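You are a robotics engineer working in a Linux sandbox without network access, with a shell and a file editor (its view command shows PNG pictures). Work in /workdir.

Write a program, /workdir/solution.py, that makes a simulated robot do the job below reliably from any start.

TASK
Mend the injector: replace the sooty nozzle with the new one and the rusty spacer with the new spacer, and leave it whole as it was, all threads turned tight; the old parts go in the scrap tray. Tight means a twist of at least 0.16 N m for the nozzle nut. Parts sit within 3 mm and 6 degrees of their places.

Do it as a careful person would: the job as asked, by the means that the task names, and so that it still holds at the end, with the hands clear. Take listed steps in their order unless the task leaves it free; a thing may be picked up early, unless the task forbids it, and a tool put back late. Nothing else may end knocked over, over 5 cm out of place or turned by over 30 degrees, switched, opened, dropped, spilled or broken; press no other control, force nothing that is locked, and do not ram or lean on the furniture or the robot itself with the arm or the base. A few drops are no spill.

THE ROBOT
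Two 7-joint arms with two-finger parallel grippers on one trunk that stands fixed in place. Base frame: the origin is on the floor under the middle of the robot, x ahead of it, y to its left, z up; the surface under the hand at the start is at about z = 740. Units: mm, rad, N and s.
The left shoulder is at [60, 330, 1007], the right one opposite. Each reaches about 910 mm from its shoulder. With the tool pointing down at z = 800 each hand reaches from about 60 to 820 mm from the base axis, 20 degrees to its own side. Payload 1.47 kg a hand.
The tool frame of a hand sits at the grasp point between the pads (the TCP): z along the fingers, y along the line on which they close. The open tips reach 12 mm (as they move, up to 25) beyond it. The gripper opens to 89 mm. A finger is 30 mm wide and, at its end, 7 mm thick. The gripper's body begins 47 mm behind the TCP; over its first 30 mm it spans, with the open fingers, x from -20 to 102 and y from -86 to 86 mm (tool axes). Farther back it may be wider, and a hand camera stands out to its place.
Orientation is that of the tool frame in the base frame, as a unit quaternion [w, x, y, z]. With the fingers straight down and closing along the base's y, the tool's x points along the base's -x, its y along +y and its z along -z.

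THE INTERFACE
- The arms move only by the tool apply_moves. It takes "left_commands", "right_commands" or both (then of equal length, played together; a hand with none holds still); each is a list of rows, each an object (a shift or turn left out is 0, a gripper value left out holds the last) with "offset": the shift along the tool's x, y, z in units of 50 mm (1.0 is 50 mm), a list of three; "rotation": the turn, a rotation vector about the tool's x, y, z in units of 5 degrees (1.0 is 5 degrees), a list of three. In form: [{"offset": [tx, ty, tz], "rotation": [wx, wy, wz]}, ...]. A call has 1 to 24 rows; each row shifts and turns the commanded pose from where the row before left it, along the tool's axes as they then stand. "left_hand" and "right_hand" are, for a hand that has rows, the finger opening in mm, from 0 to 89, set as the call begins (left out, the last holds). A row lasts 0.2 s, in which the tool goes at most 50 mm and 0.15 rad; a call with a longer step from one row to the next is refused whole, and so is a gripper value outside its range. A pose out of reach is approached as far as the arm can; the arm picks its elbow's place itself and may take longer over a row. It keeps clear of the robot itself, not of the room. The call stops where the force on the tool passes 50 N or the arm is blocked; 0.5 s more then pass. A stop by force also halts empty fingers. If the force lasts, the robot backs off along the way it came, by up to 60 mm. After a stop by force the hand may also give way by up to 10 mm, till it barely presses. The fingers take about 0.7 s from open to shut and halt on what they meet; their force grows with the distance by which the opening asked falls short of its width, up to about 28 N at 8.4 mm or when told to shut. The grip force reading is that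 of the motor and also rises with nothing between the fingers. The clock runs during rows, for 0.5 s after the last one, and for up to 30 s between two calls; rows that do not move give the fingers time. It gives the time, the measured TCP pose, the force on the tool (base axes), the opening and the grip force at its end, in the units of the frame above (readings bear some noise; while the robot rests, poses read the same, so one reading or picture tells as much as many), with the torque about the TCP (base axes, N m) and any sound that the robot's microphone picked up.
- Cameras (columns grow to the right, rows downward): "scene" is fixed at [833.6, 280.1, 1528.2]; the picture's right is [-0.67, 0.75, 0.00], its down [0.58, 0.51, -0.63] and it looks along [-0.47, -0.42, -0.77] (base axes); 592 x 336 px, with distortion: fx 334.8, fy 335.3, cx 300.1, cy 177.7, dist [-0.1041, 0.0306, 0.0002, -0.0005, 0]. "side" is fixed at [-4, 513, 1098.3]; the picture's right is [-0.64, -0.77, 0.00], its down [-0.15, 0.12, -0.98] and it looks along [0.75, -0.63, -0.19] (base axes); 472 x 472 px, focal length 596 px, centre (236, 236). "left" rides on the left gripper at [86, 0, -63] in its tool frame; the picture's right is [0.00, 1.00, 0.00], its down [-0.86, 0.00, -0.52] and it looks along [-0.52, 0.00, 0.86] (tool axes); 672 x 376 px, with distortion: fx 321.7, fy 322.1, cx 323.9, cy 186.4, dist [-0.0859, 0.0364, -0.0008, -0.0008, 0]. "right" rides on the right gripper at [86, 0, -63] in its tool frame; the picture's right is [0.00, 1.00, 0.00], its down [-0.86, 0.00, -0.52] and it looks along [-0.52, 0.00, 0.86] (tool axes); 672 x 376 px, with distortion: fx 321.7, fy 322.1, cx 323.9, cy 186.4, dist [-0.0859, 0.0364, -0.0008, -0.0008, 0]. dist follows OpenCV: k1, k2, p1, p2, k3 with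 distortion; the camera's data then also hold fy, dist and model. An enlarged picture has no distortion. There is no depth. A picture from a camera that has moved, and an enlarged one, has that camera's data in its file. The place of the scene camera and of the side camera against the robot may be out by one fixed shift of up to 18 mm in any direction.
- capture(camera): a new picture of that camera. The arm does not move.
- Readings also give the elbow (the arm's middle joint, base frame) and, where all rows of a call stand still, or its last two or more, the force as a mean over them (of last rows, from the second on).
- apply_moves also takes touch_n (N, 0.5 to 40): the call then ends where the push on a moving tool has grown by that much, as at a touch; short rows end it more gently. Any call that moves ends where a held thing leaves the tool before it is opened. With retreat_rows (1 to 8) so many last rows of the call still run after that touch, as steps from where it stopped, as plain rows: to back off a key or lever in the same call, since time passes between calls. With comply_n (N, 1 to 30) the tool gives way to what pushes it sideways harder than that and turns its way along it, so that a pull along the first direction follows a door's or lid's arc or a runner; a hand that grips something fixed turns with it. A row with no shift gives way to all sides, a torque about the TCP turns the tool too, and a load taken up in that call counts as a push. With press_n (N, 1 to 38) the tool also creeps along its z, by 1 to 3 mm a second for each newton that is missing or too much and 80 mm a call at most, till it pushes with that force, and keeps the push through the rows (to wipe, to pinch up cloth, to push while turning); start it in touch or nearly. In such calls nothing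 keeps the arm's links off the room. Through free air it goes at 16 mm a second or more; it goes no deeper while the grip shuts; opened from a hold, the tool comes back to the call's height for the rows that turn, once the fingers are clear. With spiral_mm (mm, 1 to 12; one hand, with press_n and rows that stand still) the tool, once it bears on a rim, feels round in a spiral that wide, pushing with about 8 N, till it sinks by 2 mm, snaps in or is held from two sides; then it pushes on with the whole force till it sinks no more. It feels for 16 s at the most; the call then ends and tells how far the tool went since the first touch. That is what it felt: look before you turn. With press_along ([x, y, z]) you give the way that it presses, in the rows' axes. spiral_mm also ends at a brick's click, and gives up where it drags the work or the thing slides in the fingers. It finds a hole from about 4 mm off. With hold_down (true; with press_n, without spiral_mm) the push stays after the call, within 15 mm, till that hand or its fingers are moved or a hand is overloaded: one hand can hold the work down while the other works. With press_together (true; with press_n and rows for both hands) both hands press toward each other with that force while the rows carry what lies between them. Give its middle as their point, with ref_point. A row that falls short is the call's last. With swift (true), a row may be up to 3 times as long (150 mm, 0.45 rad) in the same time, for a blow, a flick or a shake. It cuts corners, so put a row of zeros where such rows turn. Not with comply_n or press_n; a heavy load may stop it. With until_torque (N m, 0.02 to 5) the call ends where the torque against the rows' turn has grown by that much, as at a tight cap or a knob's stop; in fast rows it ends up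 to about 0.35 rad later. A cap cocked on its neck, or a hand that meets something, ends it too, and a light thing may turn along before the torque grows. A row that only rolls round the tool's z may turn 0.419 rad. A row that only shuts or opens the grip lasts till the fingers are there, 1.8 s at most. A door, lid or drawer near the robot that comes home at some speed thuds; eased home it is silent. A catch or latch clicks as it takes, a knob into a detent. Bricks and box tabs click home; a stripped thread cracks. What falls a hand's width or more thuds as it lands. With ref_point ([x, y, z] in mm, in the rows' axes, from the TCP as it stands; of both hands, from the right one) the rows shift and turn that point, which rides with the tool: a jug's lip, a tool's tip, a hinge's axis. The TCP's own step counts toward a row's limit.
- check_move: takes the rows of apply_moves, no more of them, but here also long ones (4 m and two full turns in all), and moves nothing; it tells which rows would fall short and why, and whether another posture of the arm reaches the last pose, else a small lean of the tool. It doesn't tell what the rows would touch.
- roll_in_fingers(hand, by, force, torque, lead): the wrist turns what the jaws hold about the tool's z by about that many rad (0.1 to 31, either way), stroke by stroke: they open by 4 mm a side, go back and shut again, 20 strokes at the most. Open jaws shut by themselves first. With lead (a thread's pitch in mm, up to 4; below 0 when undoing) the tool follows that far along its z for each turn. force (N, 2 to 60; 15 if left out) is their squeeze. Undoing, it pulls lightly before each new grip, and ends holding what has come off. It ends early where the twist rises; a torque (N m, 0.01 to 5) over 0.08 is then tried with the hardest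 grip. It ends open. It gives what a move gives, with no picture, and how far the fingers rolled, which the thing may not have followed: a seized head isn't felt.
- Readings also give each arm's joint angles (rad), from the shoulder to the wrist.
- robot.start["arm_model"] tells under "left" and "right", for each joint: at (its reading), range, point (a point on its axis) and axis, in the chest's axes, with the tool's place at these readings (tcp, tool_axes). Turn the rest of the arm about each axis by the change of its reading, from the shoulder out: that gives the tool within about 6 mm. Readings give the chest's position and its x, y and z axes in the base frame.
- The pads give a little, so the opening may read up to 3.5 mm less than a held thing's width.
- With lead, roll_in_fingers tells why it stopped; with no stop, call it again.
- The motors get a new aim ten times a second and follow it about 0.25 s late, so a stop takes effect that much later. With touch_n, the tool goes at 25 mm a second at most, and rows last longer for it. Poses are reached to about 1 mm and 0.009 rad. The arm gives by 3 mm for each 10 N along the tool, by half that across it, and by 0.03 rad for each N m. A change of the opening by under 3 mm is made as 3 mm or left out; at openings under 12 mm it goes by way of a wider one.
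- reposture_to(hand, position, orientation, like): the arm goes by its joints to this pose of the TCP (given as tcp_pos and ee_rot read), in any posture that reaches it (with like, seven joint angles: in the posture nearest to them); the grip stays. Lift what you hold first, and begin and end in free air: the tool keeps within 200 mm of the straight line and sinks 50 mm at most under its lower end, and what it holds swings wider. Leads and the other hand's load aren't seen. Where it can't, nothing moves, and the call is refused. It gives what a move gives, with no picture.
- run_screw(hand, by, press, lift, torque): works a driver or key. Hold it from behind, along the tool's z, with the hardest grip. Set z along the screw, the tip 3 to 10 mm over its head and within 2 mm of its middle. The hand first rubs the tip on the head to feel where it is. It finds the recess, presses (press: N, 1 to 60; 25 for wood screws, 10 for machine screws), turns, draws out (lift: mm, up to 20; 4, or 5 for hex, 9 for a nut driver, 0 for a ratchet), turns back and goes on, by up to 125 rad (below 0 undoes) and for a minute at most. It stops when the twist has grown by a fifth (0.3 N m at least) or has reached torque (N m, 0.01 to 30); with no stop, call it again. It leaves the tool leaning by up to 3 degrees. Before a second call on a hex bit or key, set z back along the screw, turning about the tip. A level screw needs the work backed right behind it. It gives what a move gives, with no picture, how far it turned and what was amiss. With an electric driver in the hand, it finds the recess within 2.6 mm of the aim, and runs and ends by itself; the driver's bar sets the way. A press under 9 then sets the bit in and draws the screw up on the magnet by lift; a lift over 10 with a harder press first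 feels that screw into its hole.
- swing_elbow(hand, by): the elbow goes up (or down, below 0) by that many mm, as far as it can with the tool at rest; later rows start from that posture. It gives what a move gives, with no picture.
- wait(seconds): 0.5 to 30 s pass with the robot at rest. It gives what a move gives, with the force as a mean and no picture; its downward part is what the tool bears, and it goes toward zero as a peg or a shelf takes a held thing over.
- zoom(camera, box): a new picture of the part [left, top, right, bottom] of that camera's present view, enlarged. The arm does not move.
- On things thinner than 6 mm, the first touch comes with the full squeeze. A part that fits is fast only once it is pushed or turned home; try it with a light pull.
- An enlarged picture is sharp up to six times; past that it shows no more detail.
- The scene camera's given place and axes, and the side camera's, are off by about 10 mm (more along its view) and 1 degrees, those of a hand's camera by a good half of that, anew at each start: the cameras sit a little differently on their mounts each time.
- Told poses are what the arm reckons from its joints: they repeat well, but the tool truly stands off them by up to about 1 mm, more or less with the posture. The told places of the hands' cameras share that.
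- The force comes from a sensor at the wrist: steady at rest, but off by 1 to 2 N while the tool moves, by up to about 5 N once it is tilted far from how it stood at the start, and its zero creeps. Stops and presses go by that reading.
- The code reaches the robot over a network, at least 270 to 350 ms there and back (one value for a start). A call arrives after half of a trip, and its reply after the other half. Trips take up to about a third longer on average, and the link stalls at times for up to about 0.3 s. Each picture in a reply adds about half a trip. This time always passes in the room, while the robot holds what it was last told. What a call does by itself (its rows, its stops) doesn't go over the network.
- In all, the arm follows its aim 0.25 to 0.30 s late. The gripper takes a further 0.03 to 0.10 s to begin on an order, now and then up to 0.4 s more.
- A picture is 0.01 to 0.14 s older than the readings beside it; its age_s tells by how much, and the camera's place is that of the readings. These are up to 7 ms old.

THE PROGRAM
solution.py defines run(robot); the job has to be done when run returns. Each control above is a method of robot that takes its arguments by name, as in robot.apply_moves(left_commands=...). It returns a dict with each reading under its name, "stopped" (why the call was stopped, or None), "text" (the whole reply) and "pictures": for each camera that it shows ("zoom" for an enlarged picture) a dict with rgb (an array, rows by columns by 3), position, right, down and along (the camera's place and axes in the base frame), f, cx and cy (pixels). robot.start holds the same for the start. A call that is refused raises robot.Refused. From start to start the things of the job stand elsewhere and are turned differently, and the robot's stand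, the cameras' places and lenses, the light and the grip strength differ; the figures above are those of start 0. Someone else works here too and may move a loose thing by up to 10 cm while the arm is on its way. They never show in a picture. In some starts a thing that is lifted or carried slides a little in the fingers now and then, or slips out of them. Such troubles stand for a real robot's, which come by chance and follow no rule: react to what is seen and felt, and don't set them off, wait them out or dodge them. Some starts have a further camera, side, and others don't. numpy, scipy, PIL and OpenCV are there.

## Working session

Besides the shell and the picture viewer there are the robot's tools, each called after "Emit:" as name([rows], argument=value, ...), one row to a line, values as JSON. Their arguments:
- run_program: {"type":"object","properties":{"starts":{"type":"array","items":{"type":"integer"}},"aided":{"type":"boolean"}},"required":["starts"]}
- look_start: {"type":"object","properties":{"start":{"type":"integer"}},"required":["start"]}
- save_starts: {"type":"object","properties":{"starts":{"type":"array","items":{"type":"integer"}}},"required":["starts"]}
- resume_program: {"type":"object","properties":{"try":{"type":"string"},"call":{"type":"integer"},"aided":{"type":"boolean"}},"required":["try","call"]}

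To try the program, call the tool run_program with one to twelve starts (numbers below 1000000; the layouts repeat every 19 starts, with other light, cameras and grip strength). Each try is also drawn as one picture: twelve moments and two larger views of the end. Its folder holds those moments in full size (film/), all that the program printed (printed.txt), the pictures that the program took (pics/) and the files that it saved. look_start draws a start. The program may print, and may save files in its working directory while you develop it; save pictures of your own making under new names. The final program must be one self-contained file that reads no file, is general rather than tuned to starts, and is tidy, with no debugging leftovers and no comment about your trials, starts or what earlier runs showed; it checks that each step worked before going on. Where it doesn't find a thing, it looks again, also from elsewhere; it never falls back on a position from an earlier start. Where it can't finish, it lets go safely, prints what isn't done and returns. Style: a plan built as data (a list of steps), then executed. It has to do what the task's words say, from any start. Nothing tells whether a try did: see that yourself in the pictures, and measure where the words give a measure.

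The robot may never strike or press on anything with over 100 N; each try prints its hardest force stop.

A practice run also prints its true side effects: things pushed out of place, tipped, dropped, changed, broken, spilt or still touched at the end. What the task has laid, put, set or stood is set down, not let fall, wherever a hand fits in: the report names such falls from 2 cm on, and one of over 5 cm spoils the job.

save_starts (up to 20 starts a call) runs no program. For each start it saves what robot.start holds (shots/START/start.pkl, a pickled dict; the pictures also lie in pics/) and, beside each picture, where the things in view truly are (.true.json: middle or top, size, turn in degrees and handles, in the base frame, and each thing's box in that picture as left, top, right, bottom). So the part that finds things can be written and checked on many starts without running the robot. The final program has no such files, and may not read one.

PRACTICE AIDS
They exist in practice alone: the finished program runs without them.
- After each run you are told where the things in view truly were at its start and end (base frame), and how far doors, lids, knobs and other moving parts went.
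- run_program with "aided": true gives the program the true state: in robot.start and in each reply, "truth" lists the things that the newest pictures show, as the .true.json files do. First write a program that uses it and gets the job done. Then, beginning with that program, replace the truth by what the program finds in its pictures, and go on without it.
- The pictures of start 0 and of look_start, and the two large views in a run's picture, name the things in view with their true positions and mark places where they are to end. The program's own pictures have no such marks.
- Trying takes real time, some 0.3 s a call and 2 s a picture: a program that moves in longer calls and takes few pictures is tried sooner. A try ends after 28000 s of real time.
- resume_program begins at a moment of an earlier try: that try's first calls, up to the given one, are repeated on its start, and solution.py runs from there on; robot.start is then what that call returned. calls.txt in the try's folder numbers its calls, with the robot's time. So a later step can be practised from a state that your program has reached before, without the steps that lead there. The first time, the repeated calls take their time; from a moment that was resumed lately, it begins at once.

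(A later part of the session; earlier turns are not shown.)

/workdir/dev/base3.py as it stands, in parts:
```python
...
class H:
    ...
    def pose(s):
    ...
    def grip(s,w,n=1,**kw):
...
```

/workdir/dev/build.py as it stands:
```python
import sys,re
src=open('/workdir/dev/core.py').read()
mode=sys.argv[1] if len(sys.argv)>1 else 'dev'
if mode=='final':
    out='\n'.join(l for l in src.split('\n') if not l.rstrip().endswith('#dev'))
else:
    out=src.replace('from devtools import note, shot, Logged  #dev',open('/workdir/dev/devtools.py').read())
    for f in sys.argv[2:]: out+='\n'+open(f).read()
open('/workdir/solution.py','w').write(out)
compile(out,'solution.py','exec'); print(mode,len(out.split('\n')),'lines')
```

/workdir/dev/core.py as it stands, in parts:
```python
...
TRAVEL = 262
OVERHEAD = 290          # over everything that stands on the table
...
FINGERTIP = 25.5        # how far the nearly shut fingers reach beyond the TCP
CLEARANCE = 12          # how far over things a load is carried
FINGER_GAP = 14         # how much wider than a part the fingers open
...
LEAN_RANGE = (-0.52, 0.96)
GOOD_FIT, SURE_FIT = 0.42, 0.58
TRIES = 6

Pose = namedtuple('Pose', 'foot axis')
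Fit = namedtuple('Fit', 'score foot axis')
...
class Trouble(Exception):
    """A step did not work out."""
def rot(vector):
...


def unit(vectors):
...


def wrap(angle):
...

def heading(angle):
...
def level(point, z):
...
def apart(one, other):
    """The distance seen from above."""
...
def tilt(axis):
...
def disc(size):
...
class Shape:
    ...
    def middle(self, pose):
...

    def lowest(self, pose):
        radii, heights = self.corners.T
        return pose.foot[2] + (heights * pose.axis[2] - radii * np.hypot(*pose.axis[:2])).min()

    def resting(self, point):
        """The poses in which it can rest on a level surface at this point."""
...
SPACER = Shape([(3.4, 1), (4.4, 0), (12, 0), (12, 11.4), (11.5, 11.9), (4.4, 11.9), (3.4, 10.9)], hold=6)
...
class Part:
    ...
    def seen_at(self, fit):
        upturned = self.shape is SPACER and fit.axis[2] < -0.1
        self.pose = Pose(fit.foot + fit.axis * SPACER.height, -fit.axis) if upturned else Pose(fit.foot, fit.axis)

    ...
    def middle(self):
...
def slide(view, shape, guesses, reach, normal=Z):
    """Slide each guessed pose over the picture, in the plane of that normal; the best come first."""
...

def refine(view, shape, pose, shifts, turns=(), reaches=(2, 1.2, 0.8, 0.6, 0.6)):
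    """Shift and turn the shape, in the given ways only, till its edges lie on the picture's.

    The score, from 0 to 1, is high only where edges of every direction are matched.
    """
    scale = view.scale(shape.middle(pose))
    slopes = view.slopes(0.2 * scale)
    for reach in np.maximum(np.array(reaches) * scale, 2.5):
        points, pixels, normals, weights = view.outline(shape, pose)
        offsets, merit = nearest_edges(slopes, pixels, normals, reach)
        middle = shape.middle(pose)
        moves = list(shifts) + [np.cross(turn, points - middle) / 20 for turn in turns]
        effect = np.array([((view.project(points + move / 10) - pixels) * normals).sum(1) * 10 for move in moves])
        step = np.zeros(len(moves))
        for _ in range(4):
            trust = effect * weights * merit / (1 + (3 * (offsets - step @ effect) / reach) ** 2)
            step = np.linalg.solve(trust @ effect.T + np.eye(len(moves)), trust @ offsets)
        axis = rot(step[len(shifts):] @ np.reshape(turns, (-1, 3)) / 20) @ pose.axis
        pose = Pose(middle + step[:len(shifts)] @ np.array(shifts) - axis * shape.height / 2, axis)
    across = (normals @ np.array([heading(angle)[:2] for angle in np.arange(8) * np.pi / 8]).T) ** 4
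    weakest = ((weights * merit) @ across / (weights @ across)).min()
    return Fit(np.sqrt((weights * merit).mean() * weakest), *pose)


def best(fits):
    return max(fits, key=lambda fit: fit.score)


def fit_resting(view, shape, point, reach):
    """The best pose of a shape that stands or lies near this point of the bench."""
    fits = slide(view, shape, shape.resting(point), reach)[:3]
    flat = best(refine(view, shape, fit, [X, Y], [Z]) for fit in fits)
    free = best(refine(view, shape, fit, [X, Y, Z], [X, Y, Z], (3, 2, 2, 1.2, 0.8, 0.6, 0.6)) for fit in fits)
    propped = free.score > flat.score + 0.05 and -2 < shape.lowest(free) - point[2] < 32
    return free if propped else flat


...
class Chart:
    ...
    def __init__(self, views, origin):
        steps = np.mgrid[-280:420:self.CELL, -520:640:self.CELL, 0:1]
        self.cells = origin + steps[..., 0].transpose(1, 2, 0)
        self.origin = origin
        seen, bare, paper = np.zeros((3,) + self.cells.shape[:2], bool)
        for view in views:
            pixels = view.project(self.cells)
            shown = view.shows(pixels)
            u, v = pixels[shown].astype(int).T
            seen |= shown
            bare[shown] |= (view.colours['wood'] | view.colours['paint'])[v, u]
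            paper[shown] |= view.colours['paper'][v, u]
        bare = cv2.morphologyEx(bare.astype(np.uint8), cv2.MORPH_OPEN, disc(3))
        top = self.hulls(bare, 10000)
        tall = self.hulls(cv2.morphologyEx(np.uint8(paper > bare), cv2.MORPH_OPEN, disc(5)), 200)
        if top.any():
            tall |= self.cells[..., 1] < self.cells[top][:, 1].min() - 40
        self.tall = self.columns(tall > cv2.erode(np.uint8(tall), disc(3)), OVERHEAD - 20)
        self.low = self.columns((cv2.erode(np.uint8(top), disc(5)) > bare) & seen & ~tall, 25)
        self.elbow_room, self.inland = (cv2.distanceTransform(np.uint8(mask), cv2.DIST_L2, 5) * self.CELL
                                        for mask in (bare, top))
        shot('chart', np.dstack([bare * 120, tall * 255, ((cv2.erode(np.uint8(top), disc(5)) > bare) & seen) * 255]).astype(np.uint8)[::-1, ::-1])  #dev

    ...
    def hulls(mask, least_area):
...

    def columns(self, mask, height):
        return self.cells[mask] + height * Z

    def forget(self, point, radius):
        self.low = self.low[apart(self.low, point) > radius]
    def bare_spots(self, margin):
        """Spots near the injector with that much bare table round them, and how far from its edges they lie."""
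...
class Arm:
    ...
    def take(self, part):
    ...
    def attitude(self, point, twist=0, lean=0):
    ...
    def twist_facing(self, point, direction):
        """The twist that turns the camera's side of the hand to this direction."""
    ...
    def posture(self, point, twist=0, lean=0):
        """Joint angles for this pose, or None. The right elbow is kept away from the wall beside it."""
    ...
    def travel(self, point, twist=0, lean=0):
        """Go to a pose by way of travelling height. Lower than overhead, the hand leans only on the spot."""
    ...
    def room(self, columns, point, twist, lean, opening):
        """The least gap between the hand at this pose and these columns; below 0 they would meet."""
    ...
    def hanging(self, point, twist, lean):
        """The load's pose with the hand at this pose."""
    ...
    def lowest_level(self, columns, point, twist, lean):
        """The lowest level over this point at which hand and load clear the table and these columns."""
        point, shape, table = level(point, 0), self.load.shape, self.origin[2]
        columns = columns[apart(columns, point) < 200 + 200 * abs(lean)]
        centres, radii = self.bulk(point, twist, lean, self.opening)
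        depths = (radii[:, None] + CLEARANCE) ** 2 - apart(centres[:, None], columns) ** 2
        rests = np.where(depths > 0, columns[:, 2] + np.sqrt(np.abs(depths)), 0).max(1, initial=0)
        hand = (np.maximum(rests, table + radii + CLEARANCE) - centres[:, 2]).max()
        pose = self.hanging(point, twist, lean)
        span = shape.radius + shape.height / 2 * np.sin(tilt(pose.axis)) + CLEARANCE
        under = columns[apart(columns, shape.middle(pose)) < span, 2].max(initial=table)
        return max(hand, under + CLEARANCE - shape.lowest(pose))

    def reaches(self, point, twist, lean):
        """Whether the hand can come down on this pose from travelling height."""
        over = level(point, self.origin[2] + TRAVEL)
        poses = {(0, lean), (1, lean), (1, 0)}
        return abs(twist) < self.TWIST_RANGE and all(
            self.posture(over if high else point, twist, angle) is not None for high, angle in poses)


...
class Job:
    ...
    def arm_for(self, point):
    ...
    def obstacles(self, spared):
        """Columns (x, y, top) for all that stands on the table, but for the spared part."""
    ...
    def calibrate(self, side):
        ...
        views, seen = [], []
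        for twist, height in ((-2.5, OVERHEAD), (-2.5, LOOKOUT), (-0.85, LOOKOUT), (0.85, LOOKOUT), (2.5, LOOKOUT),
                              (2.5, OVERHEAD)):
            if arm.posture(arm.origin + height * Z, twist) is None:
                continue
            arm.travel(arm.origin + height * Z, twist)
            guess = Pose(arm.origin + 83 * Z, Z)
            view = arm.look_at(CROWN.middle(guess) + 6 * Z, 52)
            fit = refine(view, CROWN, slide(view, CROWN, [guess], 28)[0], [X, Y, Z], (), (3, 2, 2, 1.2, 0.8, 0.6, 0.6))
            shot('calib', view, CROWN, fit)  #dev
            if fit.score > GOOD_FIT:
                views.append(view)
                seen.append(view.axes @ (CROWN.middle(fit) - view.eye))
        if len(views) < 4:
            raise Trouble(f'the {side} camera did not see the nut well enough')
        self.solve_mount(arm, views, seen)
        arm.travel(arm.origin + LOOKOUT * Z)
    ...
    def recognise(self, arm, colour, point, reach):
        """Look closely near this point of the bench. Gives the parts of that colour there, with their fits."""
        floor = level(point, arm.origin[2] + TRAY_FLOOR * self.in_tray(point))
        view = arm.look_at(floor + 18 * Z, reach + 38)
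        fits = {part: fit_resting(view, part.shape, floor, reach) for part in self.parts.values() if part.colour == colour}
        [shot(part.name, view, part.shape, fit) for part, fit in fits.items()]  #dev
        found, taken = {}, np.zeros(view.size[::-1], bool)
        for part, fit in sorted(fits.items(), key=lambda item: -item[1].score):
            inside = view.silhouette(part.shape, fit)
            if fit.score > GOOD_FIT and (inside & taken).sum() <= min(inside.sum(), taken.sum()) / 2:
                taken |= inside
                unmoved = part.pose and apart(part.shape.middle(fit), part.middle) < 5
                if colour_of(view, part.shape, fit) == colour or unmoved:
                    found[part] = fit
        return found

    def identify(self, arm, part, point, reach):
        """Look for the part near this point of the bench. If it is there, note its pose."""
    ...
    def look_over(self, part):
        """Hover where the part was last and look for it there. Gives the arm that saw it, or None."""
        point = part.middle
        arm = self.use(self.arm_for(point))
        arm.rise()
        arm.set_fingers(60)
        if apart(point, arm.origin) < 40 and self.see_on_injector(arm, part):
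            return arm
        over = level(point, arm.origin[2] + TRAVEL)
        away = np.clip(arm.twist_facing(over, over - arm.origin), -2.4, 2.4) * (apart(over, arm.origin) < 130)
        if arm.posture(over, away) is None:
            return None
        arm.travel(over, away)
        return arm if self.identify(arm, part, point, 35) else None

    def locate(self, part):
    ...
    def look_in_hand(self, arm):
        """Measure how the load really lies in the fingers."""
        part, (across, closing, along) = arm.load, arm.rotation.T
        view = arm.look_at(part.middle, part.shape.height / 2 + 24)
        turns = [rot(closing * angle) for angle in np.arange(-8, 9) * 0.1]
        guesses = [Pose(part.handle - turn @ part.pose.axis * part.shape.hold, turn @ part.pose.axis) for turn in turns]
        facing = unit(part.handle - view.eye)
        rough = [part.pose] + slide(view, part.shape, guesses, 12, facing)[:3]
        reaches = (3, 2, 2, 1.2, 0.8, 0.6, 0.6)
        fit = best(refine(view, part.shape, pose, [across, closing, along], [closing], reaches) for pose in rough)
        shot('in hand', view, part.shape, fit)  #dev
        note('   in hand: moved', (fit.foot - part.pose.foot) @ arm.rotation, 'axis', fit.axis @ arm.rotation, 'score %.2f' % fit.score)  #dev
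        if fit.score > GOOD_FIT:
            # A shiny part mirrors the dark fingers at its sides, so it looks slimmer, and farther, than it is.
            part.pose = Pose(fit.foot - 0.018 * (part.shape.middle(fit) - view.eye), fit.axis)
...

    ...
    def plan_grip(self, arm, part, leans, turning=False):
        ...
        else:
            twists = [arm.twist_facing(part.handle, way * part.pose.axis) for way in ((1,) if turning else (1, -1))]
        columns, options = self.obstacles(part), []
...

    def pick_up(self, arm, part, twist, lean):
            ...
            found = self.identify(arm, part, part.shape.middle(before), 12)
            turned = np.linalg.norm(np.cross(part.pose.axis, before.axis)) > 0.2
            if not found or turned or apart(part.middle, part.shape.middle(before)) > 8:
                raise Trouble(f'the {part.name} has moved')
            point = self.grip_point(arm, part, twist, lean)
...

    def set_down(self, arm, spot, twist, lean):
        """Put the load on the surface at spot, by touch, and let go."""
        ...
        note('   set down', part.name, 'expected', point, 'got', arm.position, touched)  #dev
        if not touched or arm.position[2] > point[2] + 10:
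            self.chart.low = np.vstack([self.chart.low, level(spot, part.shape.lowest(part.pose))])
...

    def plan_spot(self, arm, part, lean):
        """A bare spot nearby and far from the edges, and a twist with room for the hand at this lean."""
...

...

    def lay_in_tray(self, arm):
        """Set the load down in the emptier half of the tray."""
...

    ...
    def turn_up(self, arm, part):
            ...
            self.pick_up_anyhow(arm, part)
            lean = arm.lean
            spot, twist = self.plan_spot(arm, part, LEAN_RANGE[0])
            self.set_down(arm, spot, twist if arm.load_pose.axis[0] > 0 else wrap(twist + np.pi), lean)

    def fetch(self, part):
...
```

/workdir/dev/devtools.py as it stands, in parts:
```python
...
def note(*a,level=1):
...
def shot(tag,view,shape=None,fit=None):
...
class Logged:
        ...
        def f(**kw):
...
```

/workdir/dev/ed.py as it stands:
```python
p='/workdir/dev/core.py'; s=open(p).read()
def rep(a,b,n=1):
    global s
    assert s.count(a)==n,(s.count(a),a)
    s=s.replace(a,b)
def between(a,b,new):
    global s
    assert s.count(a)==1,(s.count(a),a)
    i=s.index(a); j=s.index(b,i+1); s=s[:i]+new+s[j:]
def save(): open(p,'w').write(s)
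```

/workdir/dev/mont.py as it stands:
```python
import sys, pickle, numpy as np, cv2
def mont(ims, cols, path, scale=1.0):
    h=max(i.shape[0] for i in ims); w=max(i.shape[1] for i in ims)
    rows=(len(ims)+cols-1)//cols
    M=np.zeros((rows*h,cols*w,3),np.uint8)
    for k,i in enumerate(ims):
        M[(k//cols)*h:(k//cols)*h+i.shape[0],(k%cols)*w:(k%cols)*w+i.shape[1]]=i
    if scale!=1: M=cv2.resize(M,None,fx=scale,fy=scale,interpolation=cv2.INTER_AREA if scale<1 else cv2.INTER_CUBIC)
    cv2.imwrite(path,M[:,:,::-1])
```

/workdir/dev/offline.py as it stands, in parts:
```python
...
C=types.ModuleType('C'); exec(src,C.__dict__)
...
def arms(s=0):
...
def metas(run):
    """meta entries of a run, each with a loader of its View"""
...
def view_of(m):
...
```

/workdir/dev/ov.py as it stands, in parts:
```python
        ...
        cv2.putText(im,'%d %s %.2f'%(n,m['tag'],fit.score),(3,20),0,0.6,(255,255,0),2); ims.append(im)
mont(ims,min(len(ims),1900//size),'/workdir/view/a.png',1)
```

```bash
cd /workdir; awk '/STEP the new spacer fitted/,0' runs/015_start7/dev.txt | grep -v "colour\|free Fit\|fit new noz" | cut -c1-200 | head -50; ls runs/015_start7/film
```

```text
[199 503s] STEP the new spacer fitted
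[200 505s]          r apply {'right_hand': 60} [574.4, -248.9, 1002.0] F [0.1, 0.1, 0.4] o 59.8 elb -316.1 []
[201 507s]          r repos {} [665.6, -116.9, 1001.7] F [-0.3, 0.4, 0.5] o 59.8 elb -255.0 []
[202 507s]     fit new spacer 0.71 [ 664.59 -119.05  745.85] [0. 0. 1.] TRUE [664.0, -119.0, 746.0] 0
[202 507s]    grip new spacer [ 664.59 -119.05  767.4 ] twist 0.00 lean 0.00 room 21
[203 511s]          r repos {} [664.4, -119.2, 1002.5] F [0.1, 0.3, 0.4] o 59.8 elb -261.9 []
[204 512s]          r apply {'right_hand': np.float64(38.0)} [664.3, -119.2, 1002.4] F [0.1, 0.3, 0.4] o 38.1 elb -261.9 []
[205 518s]          r apply {'touch_n': 5} [664.8, -119.4, 884.6] F [0.0, 0.2, 0.4] o 38.1 elb -260.9 []
[206 522s]          r apply {'touch_n': 5} [665.1, -119.1, 811.0] F [0.1, 0.2, 0.4] o 38.1 elb -256.0 []
[207 522s]     fit new spacer 0.03 [ 645.39 -111.84  751.9 ] [-0.95 -0.3   0.  ] TRUE [719.0, -53.0, 746.0] 0
[208 525s]          r wait {'seconds': 2} [665.0, -119.1, 811.2] F [0.0, 0.2, 0.3] o 38.1 elb -256.0 []
[209 527s]          r apply {} [664.6, -119.2, 832.6] F [-0.1, 0.2, 0.1] o 38.1 elb -258.0 []
[210 530s]          r apply {} [664.8, -118.9, 1003.8] F [0.2, 0.2, -0.1] o 38.1 elb -261.9 []
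[211 531s]          r apply {'right_hand': 60} [665.1, -118.9, 1004.5] F [0.2, 0.2, 0.0] o 59.8 elb -261.9 []
[212 534s]          r repos {} [664.6, -118.8, 1002.2] F [0.2, 0.0, 0.3] o 59.8 elb -257.0 []
[213 534s]     fit new spacer 0.04 [676.04 -84.08 751.9 ] [ 0.97 -0.22  0.  ] TRUE [719.0, -53.0, 746.0] 0
[214 536s]          r apply {'right_hand': 0} [664.5, -119.0, 1002.0] F [0.2, 0.1, 0.4] o 0.0 elb -256.9 []
[215 538s]          r repos {} [578.6, -178.9, 1041.7] F [0.1, 0.0, 0.1] o 0.0 elb -313.9 []
[216 538s]     tray [ 606.59 -248.76  743.9 ] (119.87554168701172, 148.88279724121094) 89.78190612792969
[217 538s]     fit new spacer 0.69 [720.54 -52.09 745.85] [0. 0. 1.] TRUE [719.0, -53.0, 746.0] 0
[218 538s]     fit new spacer 0.52 [ 639.32 -246.28  762.63] [ 0.01 -0.08  1.  ] TRUE [719.0, -53.0, 746.0] 0
[219 538s]     fit new spacer 0.50 [ 510.05 -133.63  754.98] [0.1  0.99 0.06] TRUE [719.0, -53.0, 746.0] 0
[220 538s]     fit new spacer 0.21 [401.75 -42.94 751.9 ] [-0.02  1.    0.  ] TRUE [719.0, -53.0, 746.0] 0
[221 545s]          r repos {} [579.5, -29.5, 1040.9] F [0.0, 0.1, 0.2] o 0.0 elb -284.1 []
[222 547s]          r repos {} [578.9, 121.6, 1041.1] F [-0.1, 0.1, 0.4] o 0.0 elb -208.0 []
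[224 549s]          r apply {'right_hand': 60} [579.0, 121.4, 1041.1] F [0.0, 0.0, 0.4] o 59.8 elb -209.0 []
[225 551s]          r apply {'right_hand': 0} [579.0, 121.4, 1041.1] F [0.0, 0.1, 0.4] o 0.0 elb -209.0 []
[226 553s]          r repos {} [579.0, -27.4, 1040.9] F [0.0, 0.1, 0.4] o 0.0 elb -277.0 []
[227 556s]          r repos {} [578.9, -178.4, 1041.7] F [0.0, 0.2, 0.4] o 0.0 elb -314.1 []
[228 556s]     tray [ 606.56 -248.52  743.9 ] (120.15377044677734, 149.99264526367188) 89.94610595703125
[229 556s]     fit new spacer 0.70 [720.34 -52.28 745.85] [0. 0. 1.] TRUE [719.0, -53.0, 746.0] 0
[230 556s]     fit new spacer 0.52 [ 639.09 -246.5   762.52] [ 0.02 -0.09  1.  ] TRUE [719.0, -53.0, 746.0] 0
[231 556s]     fit new spacer 0.49 [ 510.14 -134.94  755.49] [0.1  0.99 0.06] TRUE [719.0, -53.0, 746.0] 0
[232 561s]          r repos {} [578.8, -29.0, 1041.8] F [0.2, 0.2, 0.3] o 0.0 elb -283.9 []
[233 563s]          r repos {} [579.4, 121.0, 1040.7] F [0.0, 0.2, 0.3] o 0.0 elb -208.0 []
[235 563s]     fit new spacer 0.68 [721.   -51.4  745.85] [0. 0. 1.] TRUE [719.0, -53.0, 746.0] 0
[236 563s]     fit new spacer 0.30 [627.91 408.81 751.9 ] [ 1.   -0.02  0.  ] TRUE [719.0, -53.0, 746.0] 0
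[237 563s]     fit new spacer 0.44 [ 640.55 -253.36  751.83] [-0.02  0.06  1.  ] TRUE [719.0, -53.0, 746.0] 0
[238 563s]     fit new spacer 0.43 [ 641.35 -276.48  755.9 ] [-1.   -0.04  0.  ] TRUE [719.0, -53.0, 746.0] 0
[239 563s]     fit new spacer 0.36 [589.39 326.43 752.01] [-1.    0.03  0.08] TRUE [719.0, -53.0, 746.0] 0
[240 563s]     fit new spacer 0.27 [527.04 327.5  751.9 ] [ 0.01 -1.    0.  ] TRUE [719.0, -53.0, 746.0] 0
[241 563s]     fit new spacer 0.29 [523.36 386.26 751.9 ] [0.94 0.33 0.  ] TRUE [719.0, -53.0, 746.0] 0
[242 563s]     fit new spacer 0.35 [ 511.92 -143.25  745.85] [0. 0. 1.] TRUE [719.0, -53.0, 746.0] 0
[243 563s]     fit new spacer 0.39 [508.43 153.58 751.9 ] [0.08 1.   0.  ] TRUE [719.0, -53.0, 746.0] 0
[244 563s]     fit new spacer 0.36 [ 512.3  -142.5   745.85] [0. 0. 1.] TRUE [719.0, -53.0, 746.0] 0
[245 574s]          r repos {} [621.1, 47.3, 1040.9] F [0.2, 0.2, 0.4] o 0.0 elb -229.1 []
[246 575s]          r repos {} [662.6, -27.8, 1041.1] F [0.2, -0.1, 0.4] o 0.0 elb -261.1 []
[248 575s]     fit new spacer 0.68 [720.93 -52.07 745.85] [0. 0. 1.] TRUE [719.0, -53.0, 746.0] 0
[249 575s]     fit new spacer 0.19 [643.53  98.14 751.73] [-0.86 -0.51 -0.02] TRUE [719.0, -53.0, 746.0] 0
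[250 575s]     fit new spacer 0.46 [ 636.68 -260.87  759.59] [ 0.96 -0.28  0.03] TRUE [719.0, -53.0, 746.0] 0
00_0s.png
01_29s.png
02_54s.png
03_77s.png
04_101s.png
05_129s.png
06_152s.png
07_189s.png
08_364s.png
09_453s.png
10_563s.png
11_692s.png
```

```bash
cd /workdir/dev; python - <<'EOF'
from offline import *
from mont import mont
for s in (7,1,14,0):
    T=json.load(open(glob.glob(f'/workdir/shots/{s}/**/*scene.true.json',recursive=True)[0]))
    T=T if isinstance(T,list) else T.get('things',T)
    print(s,[ {k:v for k,v in t.items() if k!='box'} for t in T if not any(w in t['name'] for w in ('rocker','spacer','nozzle','shaft','collar','tray'))][:3])
r,l=arms(7)
for z in (770,810,900,950,1002,1040):
    row=[]
    for tw,lean in ((0,0),(0,0.25),(0,0.5),(0,0.75),(2.5,-0.25),(2.5,-0.5),(1.5,0)):
        d=[d for d in range(500,950,5) if r.posture(r.shoulder*[1,1,0]+d*C.heading(0.4)+z*C.Z,tw,lean) is not None]
        row.append(max(d) if d else 0)
    print(z,row)
ms=[m for m in metas('015_start7') if m['n'] in (248,)]
import os
zs=sorted(glob.glob('/workdir/runs/015_start7/pics/*_zoom.png'),key=lambda f:int(os.path.basename(f).split('_')[0]))
i=zs.index(ms[0]['file'])
ch=[f for f in sorted(glob.glob('/workdir/runs/015_start7/shot_*.jpg')) if cv2.imread(f).shape[:2]!=(360,360)]
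ims=[cv2.imread(zs[i-1])[:,:,::-1],cv2.resize(cv2.imread(ch[-1])[:,:,::-1],None,fx=2,fy=2),cv2.imread('/workdir/runs/015_start7/film/11_692s.png')[:,:,::-1],cv2.imread(glob.glob('/workdir/shots/7/**/*scene.png',recursive=True)[0])[:,:,::-1]]
print([i.shape for i in ims])
mont(ims,2,'/workdir/view/a.png',1)
EOF
```

```text
7 []
1 []
14 []
0 []
770 [725, 780, 830, 860, 770, 805, 725]
810 [720, 780, 830, 865, 770, 810, 720]
900 [710, 770, 830, 870, 760, 805, 710]
950 [695, 760, 820, 865, 745, 795, 695]
1002 [675, 745, 810, 860, 730, 780, 675]
1040 [660, 730, 795, 850, 715, 770, 660]
[(378, 672, 3), (350, 580, 3), (400, 640, 3), (336, 592, 3)]
```

View /workdir/view/a.png

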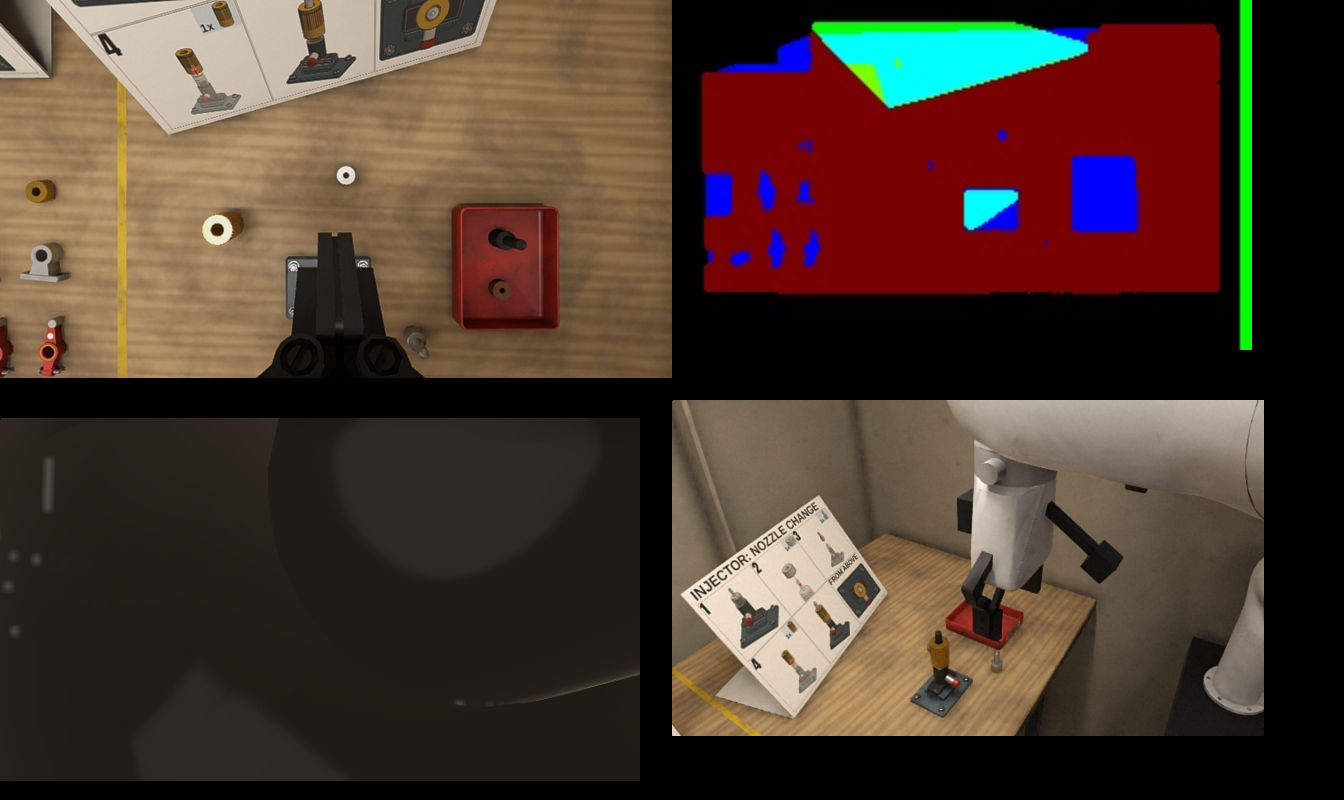

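```bash
cd /workdir/dev; python - <<'EOF'
from offline import *
flip=lambda sh,p: C.Pose(p.foot+p.axis*sh.height,-p.axis)
for m in metas('015_start0'):
    if m['n']>165 and (m['tag']=='nut' or m['tag']=='in hand' and m['n']>300) and m['fit'][0]>0.4:
        v=view_of(m); f=C.Fit(*m['fit']); sh=C.NUT
        if m['tag']=='nut': o=[C.refine(v,sh,p,[C.X,C.Y],[C.Z],(3,2,2,1.2,0.8,0.6,0.6)) for p in (f,flip(sh,f))]
        else: o=[C.refine(v,sh,p,[C.X,C.Y,C.Z],[C.X,C.Y,C.Z]) for p in (f,flip(sh,f))]
        e=v.eye-sh.middle(f)
        print(m['n'],m['tag'],'%.2f'%f.score,f.axis,'same %.2f flipped %.2f'%(o[0].score,o[1].score),'dist %.0f, eye.axis %.2f'%(np.linalg.norm(e),C.unit(e)@f.axis))
EOF
```

```text
183 nut 0.62 [ 0.  0. -1.] same 0.62 flipped 0.55 dist 380, eye.axis -0.98
186 nut 0.74 [ 0.  0. -1.] same 0.74 flipped 0.52 dist 311, eye.axis -0.96
307 nut 0.76 [ 0.  0. -1.] same 0.76 flipped 0.55 dist 311, eye.axis -0.96
313 nut 0.47 [0. 0. 1.] same 0.47 flipped 0.49 dist 152, eye.axis 0.69
318 in hand 0.62 [ 0.01 -0.01  1.  ] same 0.63 flipped 0.61 dist 117, eye.axis 0.21
329 nut 0.75 [ 0.  0. -1.] same 0.75 flipped 0.53 dist 311, eye.axis -0.96
335 nut 0.74 [ 0.   -0.01 -1.  ] same 0.74 flipped 0.61 dist 156, eye.axis -0.69
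340 in hand 0.65 [ 0.02 -0.03 -1.  ] same 0.67 flipped 0.61 dist 115, eye.axis -0.24
353 nut 0.67 [ 1.   -0.02  0.  ] same 0.66 flipped 0.65 dist 319, eye.axis 0.19
358 nut 0.72 [ 1.   -0.01  0.  ] same 0.72 flipped 0.64 dist 139, eye.axis 0.63
373 nut 0.65 [-0.22 -0.98  0.  ] same 0.70 flipped 0.64 dist 318, eye.axis -0.22
378 nut 0.57 [0.22 0.97 0.  ] same 0.58 flipped 0.36 dist 137, eye.axis 0.62
392 nut 0.75 [ 0.72 -0.69  0.  ] same 0.75 flipped 0.74 dist 318, eye.axis 0.01
398 nut 0.63 [-0.73  0.69 -0.  ] same 0.63 flipped 0.54 dist 130, eye.axis -0.89
403 in hand 0.57 [-0.73  0.69 -0.01] same 0.67 flipped 0.49 dist 116, eye.axis -0.97
416 nut 0.74 [ 0.  0. -1.] same 0.74 flipped 0.56 dist 311, eye.axis -0.96
422 nut 0.49 [ 0.  0. -1.] same 0.49 flipped 0.47 dist 153, eye.axis -0.69
427 in hand 0.66 [-0.01  0.01 -1.  ] same 0.66 flipped 0.65 dist 116, eye.axis -0.22
440 nut 0.70 [1.   0.02 0.  ] same 0.69 flipped 0.69 dist 319, eye.axis 0.20
445 nut 0.76 [1.   0.02 0.01] same 0.76 flipped 0.67 dist 139, eye.axis 0.63
461 nut 0.72 [ 0.72 -0.69  0.  ] same 0.72 flipped 0.70 dist 319, eye.axis 0.02
467 nut 0.65 [-0.73  0.68 -0.  ] same 0.65 flipped 0.53 dist 130, eye.axis -0.89
472 in hand 0.59 [-0.73  0.68 -0.01] same 0.64 flipped 0.49 dist 115, eye.axis -0.97
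485 nut 0.76 [ 0.  0. -1.] same 0.76 flipped 0.54 dist 311, eye.axis -0.96
491 nut 0.71 [ 0. -0. -1.] same 0.71 flipped 0.60 dist 155, eye.axis -0.69
496 in hand 0.69 [ 0.01 -0.01 -1.  ] same 0.71 flipped 0.61 dist 115, eye.axis -0.22
509 nut 0.64 [1. 0. 0.] same 0.64 flipped 0.63 dist 319, eye.axis 0.20
514 nut 0.78 [1.   0.01 0.01] same 0.78 flipped 0.69 dist 139, eye.axis 0.63
530 nut 0.72 [ 0.73 -0.68  0.  ] same 0.72 flipped 0.69 dist 317, eye.axis 0.02
535 nut 0.64 [-0.72  0.69 -0.01] same 0.64 flipped 0.59 dist 139, eye.axis -0.63
550 nut 0.70 [-0.72  0.7   0.  ] same 0.70 flipped 0.69 dist 317, eye.axis -0.01
556 nut 0.71 [-0.73  0.68  0.  ] same 0.71 flipped 0.56 dist 128, eye.axis 0.89
561 in hand 0.70 [-0.73  0.68  0.01] same 0.70 flipped 0.39 dist 117, eye.axis 0.97
574 nut 0.70 [0. 0. 1.] same 0.70 flipped 0.49 dist 312, eye.axis 0.96
579 nut 0.65 [0. 0. 1.] same 0.65 flipped 0.43 dist 180, eye.axis 0.88
587 in hand 0.65 [ 0. -0.  1.] same 0.64 flipped 0.57 dist 118, eye.axis 0.67
589 in hand 0.67 [0. 0. 1.] same 0.66 flipped 0.58 dist 118, eye.axis 0.67
```

```bash
cd /workdir; cat > dev/e1.py <<'EOF'
import sys; sys.path.insert(0,'dev')
from ed import *
rep("CLEARANCE = 12          # how far over things a load is carried","CLEARANCE = 20          # how far over things a load is carried")
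rep("TRIES = 6","TRIES = 10")
rep("""    def lowest(self, pose):""","""    def flipped(self, pose):
        return Pose(pose.foot + pose.axis * self.height, -pose.axis)

    def lowest(self, pose):""")
rep("self.pose = Pose(fit.foot + fit.axis * SPACER.height, -fit.axis) if upturned else Pose(fit.foot, fit.axis)","self.pose = SPACER.flipped(fit) if upturned else Pose(fit.foot, fit.axis)")
between("def best(fits):","    propped = free.score",'''def best(fits, likely=np.zeros(3)):
    """The best fit. Where there is little in it, the one with its axis the likely way."""
    return max(fits, key=lambda fit: fit.score + 0.035 * (fit.axis @ likely > 0.8))


def fit_resting(view, shape, point, reach, likely):
    """The best pose of a shape that stands or lies near this point of the bench."""
    slid = slide(view, shape, shape.resting(point), reach)
    fits = slid[:3] + [max(slid, key=lambda fit: fit.axis @ way) for way in (likely, -slid[0].axis)]
    flat = best([refine(view, shape, fit, [X, Y], [Z]) for fit in fits], likely)
    free = best([refine(view, shape, fit, [X, Y, Z], [X, Y, Z], FAR_REACHES) for fit in fits], likely)
''')
rep("def refine(view, shape, pose, shifts, turns=(), reaches=(2, 1.2, 0.8, 0.6, 0.6)):","def refine(view, shape, pose, shifts, turns=(), reaches=NEAR_REACHES):")
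rep("TRIES = 10","""NEAR_REACHES = (2, 1.2, 0.8, 0.6, 0.6)      # how far a fit looks for edges, round by round
FAR_REACHES = (3, 2) + NEAR_REACHES
TRIES = 10""")
rep("[X, Y, Z], (), (3, 2, 2, 1.2, 0.8, 0.6, 0.6))","[X, Y, Z], (), FAR_REACHES)")
rep("""        fits = {part: fit_resting(view, part.shape, floor, reach) for part in self.parts.values() if part.colour == colour}
""","""        fits = {part: fit_resting(view, part.shape, floor, reach, part.pose.axis if part.pose else Z)
                for part in self.parts.values() if part.colour == colour}
""")
# chart
between("        tall = self.hulls(cv2.morphologyEx(np.uint8(paper","        self.low = self.columns","""        paper &= apart(self.cells, origin) > 100
        tall = self.hulls(cv2.morphologyEx(np.uint8(paper > bare), cv2.MORPH_OPEN, disc(5)), 200)
        heights = np.minimum(20 + 2 * self.CELL * np.cumsum(tall, 0), OVERHEAD - 20)    # a leaflet leans back
        if top.any():
            wall = self.cells[..., 1] < self.cells[top][:, 1].min() - 40
            heights[wall] = OVERHEAD - 20
            tall |= wall & (self.cells[..., 1] > self.cells[wall][:, 1].max(initial=-np.inf) - 2 * self.CELL)
        self.tall = (self.cells + heights[..., None] * Z)[::2, ::2][tall[::2, ::2]]
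""")
rep("""        self.low = self.columns((cv2.erode(np.uint8(top), disc(5)) > bare) & seen & ~tall, 25)""","""        self.low = self.cells[(cv2.erode(np.uint8(top), disc(5)) > bare) & seen & ~tall] + 25 * Z""")
rep("""    def columns(self, mask, height):
        return self.cells[mask] + height * Z

""","")
# reach
between("        over = level(point, self.origin[2] + TRAVEL)\n        poses = {","\n\n# ---","""        return abs(twist) < self.TWIST_RANGE and all(
            self.posture(place, twist, lean) is not None for place in (point, level(point, self.origin[2] + TRAVEL)))
""")
rep("""        if arm.posture(over, away) is None:
            return None
        arm.travel(over, away)
        return arm if self.identify(arm, part, point, 35) else None
""","""        for twist, lean in ((away, 0), (0, 0.3), (0, 0.6)):
            if arm.posture(over, twist, lean) is not None:
                arm.travel(over, twist, lean)
                return arm if self.identify(arm, part, point, 35) else None
        return None
""")
# in hand
between("        turns = [rot(closing * angle)","        shot('in hand'","""        guesses = [Pose(part.handle - turn @ part.pose.axis * part.shape.hold - sunk * Z, turn @ part.pose.axis)
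                   for turn in rot(np.outer(np.arange(-6, 7) * 0.1, closing)) for sunk in (0, 6, 12, 18, 24)]
        rough = [part.pose] + slide(view, part.shape, guesses, 6, unit(part.handle - view.eye))[:4]
        fit = best(refine(view, part.shape, pose, [across, closing, along], [closing], FAR_REACHES) for pose in rough)
""")
rep("""            turned = np.linalg.norm(np.cross(part.pose.axis, before.axis)) > 0.2
            if not found or turned or apart(part.middle, part.shape.middle(before)) > 8:
                raise Trouble(f'the {part.name} has moved')""","""            if not found or part.pose.axis @ before.axis < 0.98 or apart(part.middle, part.shape.middle(before)) > 8:
                raise Trouble(f'the {part.name} is no longer as it was seen')""")
rep("if not touched or arm.position[2] > point[2] + 10:","if not touched or arm.position[2] > point[2] + 19:")
rep("""        depths = (radii[:, None] + CLEARANCE) ** 2 -""","""        depths = (radii[:, None] + 10) ** 2 -""")
rep("table + radii + CLEARANCE)","table + radii + 10)")
rep("np.sin(tilt(pose.axis)) + CLEARANCE","np.sin(tilt(pose.axis)) + 10")
between("    def plan_spot(self","    def lay_in_tray",'''    def plan_spot(self, arm, lean):
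        """A bare spot nearby and far from the edges, and a twist, with room to let go and for the next grip."""
        part, columns, options = arm.load, self.obstacles(arm.load), []
        for spot, inland in self.chart.bare_spots(44):
            gap, taker = apart(columns, spot).min(), self.right if part.worn else self.arm_for(spot)
            if gap > 44 and 340 < apart(spot, taker.shoulder) < 645:
                way = apart(spot, arm.position) + apart(spot, arm.origin)
                cost = way / 60 - min(gap, 80) / 10 - min(inland, 190) / 12
                options += [(cost + 0.5 * abs(twist), spot, twist, taker) for twist in np.linspace(-2.4, 2.4, 7)]
        options.sort(key=lambda option: option[0])
        for least_room in (18, 3):
            for _, spot, twist, taker in options:
                axis = arm.hanging(spot, twist, lean).axis
                facing = axis if np.hypot(*axis[:2]) > 0.5 else arm.attitude(spot, twist)[:, 0]
                regrip = taker, taker.twist_facing(spot, facing), LEAN_RANGE[0] * (tilt(axis) > 0.6 and not part.worn)
                if all(hand.fits(columns, spot, *attitude, part.width + FINGER_GAP, least_room)
                       for hand, *attitude in ((arm, twist, lean), regrip)):
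                    note('   spot', spot, twist, lean)  #dev
                    return spot, twist
        raise Trouble('there is no free spot on the table')

    def stand_load(self, arm):
        """Set the load down on a bare spot, turned as far toward upright as the hand can lean."""
        self.look_in_hand(arm)
        part = arm.load
        if part.shape is SPACER and arm.load_pose.axis @ [1, 0, -3] < 0:
            part.pose = SPACER.flipped(part.pose)
            arm.take(part)
        across, _, along = arm.load_pose.axis
        lean = np.arctan2(across, -along)
        lean = np.clip(lean if lean > -2 else np.pi, *LEAN_RANGE) * (abs(lean) > 0.05)
        self.set_down(arm, *self.plan_spot(arm, lean), lean)

''')
rep('''    def reaches(self, point, twist, lean):''','''    def fits(self, columns, spot, twist, lean, opening, least_room):
        """Whether the hand can hold a part that rests at this spot, with that much room round it."""
        point = spot + 15 * Z - 18 * self.attitude(spot, twist, lean)[:, 2]
        return self.room(columns, point, twist, lean, opening) > least_room and self.reaches(point, twist, lean)

    def reaches(self, point, twist, lean):''')
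rep("""            lean = arm.lean
            spot, twist = self.plan_spot(arm, part, LEAN_RANGE[0])
            self.set_down(arm, spot, twist if arm.load_pose.axis[0] > 0 else wrap(twist + np.pi), lean)
""","""            self.set_down(arm, *self.plan_spot(arm, arm.lean), arm.lean)
""")
rep("""            twists = [arm.twist_facing(part.handle, way * part.pose.axis) for way in ((1,) if turning else (1, -1))]""","""            ways = (1,) if turning and part.shape is not SPACER else (1, -1)
            twists = [arm.twist_facing(part.handle, way * part.pose.axis) for way in ways]""")
save()
EOF
python dev/e1.py; python dev/build.py dev; sed -n '/^class Chart/,/def hulls/p' dev/core.py
```

```text
dev 1378 lines
class Chart:
    """The table from above: where it is bare, and what stands on it, as columns (x, y, top)."""
    CELL = 4

    def __init__(self, views, origin):
        steps = np.mgrid[-280:420:self.CELL, -520:640:self.CELL, 0:1]
        self.cells = origin + steps[..., 0].transpose(1, 2, 0)
        self.origin = origin
        seen, bare, paper = np.zeros((3,) + self.cells.shape[:2], bool)
        for view in views:
            pixels = view.project(self.cells)
            shown = view.shows(pixels)
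            u, v = pixels[shown].astype(int).T
            seen |= shown
            bare[shown] |= (view.colours['wood'] | view.colours['paint'])[v, u]
            paper[shown] |= view.colours['paper'][v, u]
        bare = cv2.morphologyEx(bare.astype(np.uint8), cv2.MORPH_OPEN, disc(3))
        top = self.hulls(bare, 10000)
        paper &= apart(self.cells, origin) > 100
        tall = self.hulls(cv2.morphologyEx(np.uint8(paper > bare), cv2.MORPH_OPEN, disc(5)), 200)
        heights = np.minimum(20 + 2 * self.CELL * np.cumsum(tall, 0), OVERHEAD - 20)    # a leaflet leans back
        if top.any():
            wall = self.cells[..., 1] < self.cells[top][:, 1].min() - 40
            heights[wall] = OVERHEAD - 20
            tall |= wall & (self.cells[..., 1] > self.cells[wall][:, 1].max(initial=-np.inf) - 2 * self.CELL)
        self.tall = (self.cells + heights[..., None] * Z)[::2, ::2][tall[::2, ::2]]
        self.low = self.cells[(cv2.erode(np.uint8(top), disc(5)) > bare) & seen & ~tall] + 25 * Z
        self.elbow_room, self.inland = (cv2.distanceTransform(np.uint8(mask), cv2.DIST_L2, 5) * self.CELL
                                        for mask in (bare, top))
        shot('chart', np.dstack([bare * 120, tall * 255, ((cv2.erode(np.uint8(top), disc(5)) > bare) & seen) * 255]).astype(np.uint8)[::-1, ::-1])  #dev

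    @staticmethod
    def hulls(mask, least_area):
```

```bash
cd /workdir; cat > dev/e1.py <<'EOF'
import sys; sys.path.insert(0,'dev')
from ed import *
between("        heights = np.minimum(20 + 2","        self.low = self.cells","""        heights = np.minimum(20 + 2 * self.CELL * np.cumsum(tall, 0), OVERHEAD - 20)    # a leaflet leans back
        leaflets = (self.cells + heights[..., None] * Z)[::2, ::2][tall[::2, ::2]]
        right_edge = self.cells[top][:, 1].min(initial=origin[1] - 350)
        wall = self.cells[::2, 0] * [1, 0, 1] + [0, right_edge - 40, OVERHEAD]
        self.tall = np.vstack([leaflets, wall])
""")
save()
EOF
python dev/e1.py; python dev/build.py dev
```

```text
dev 1377 lines
```

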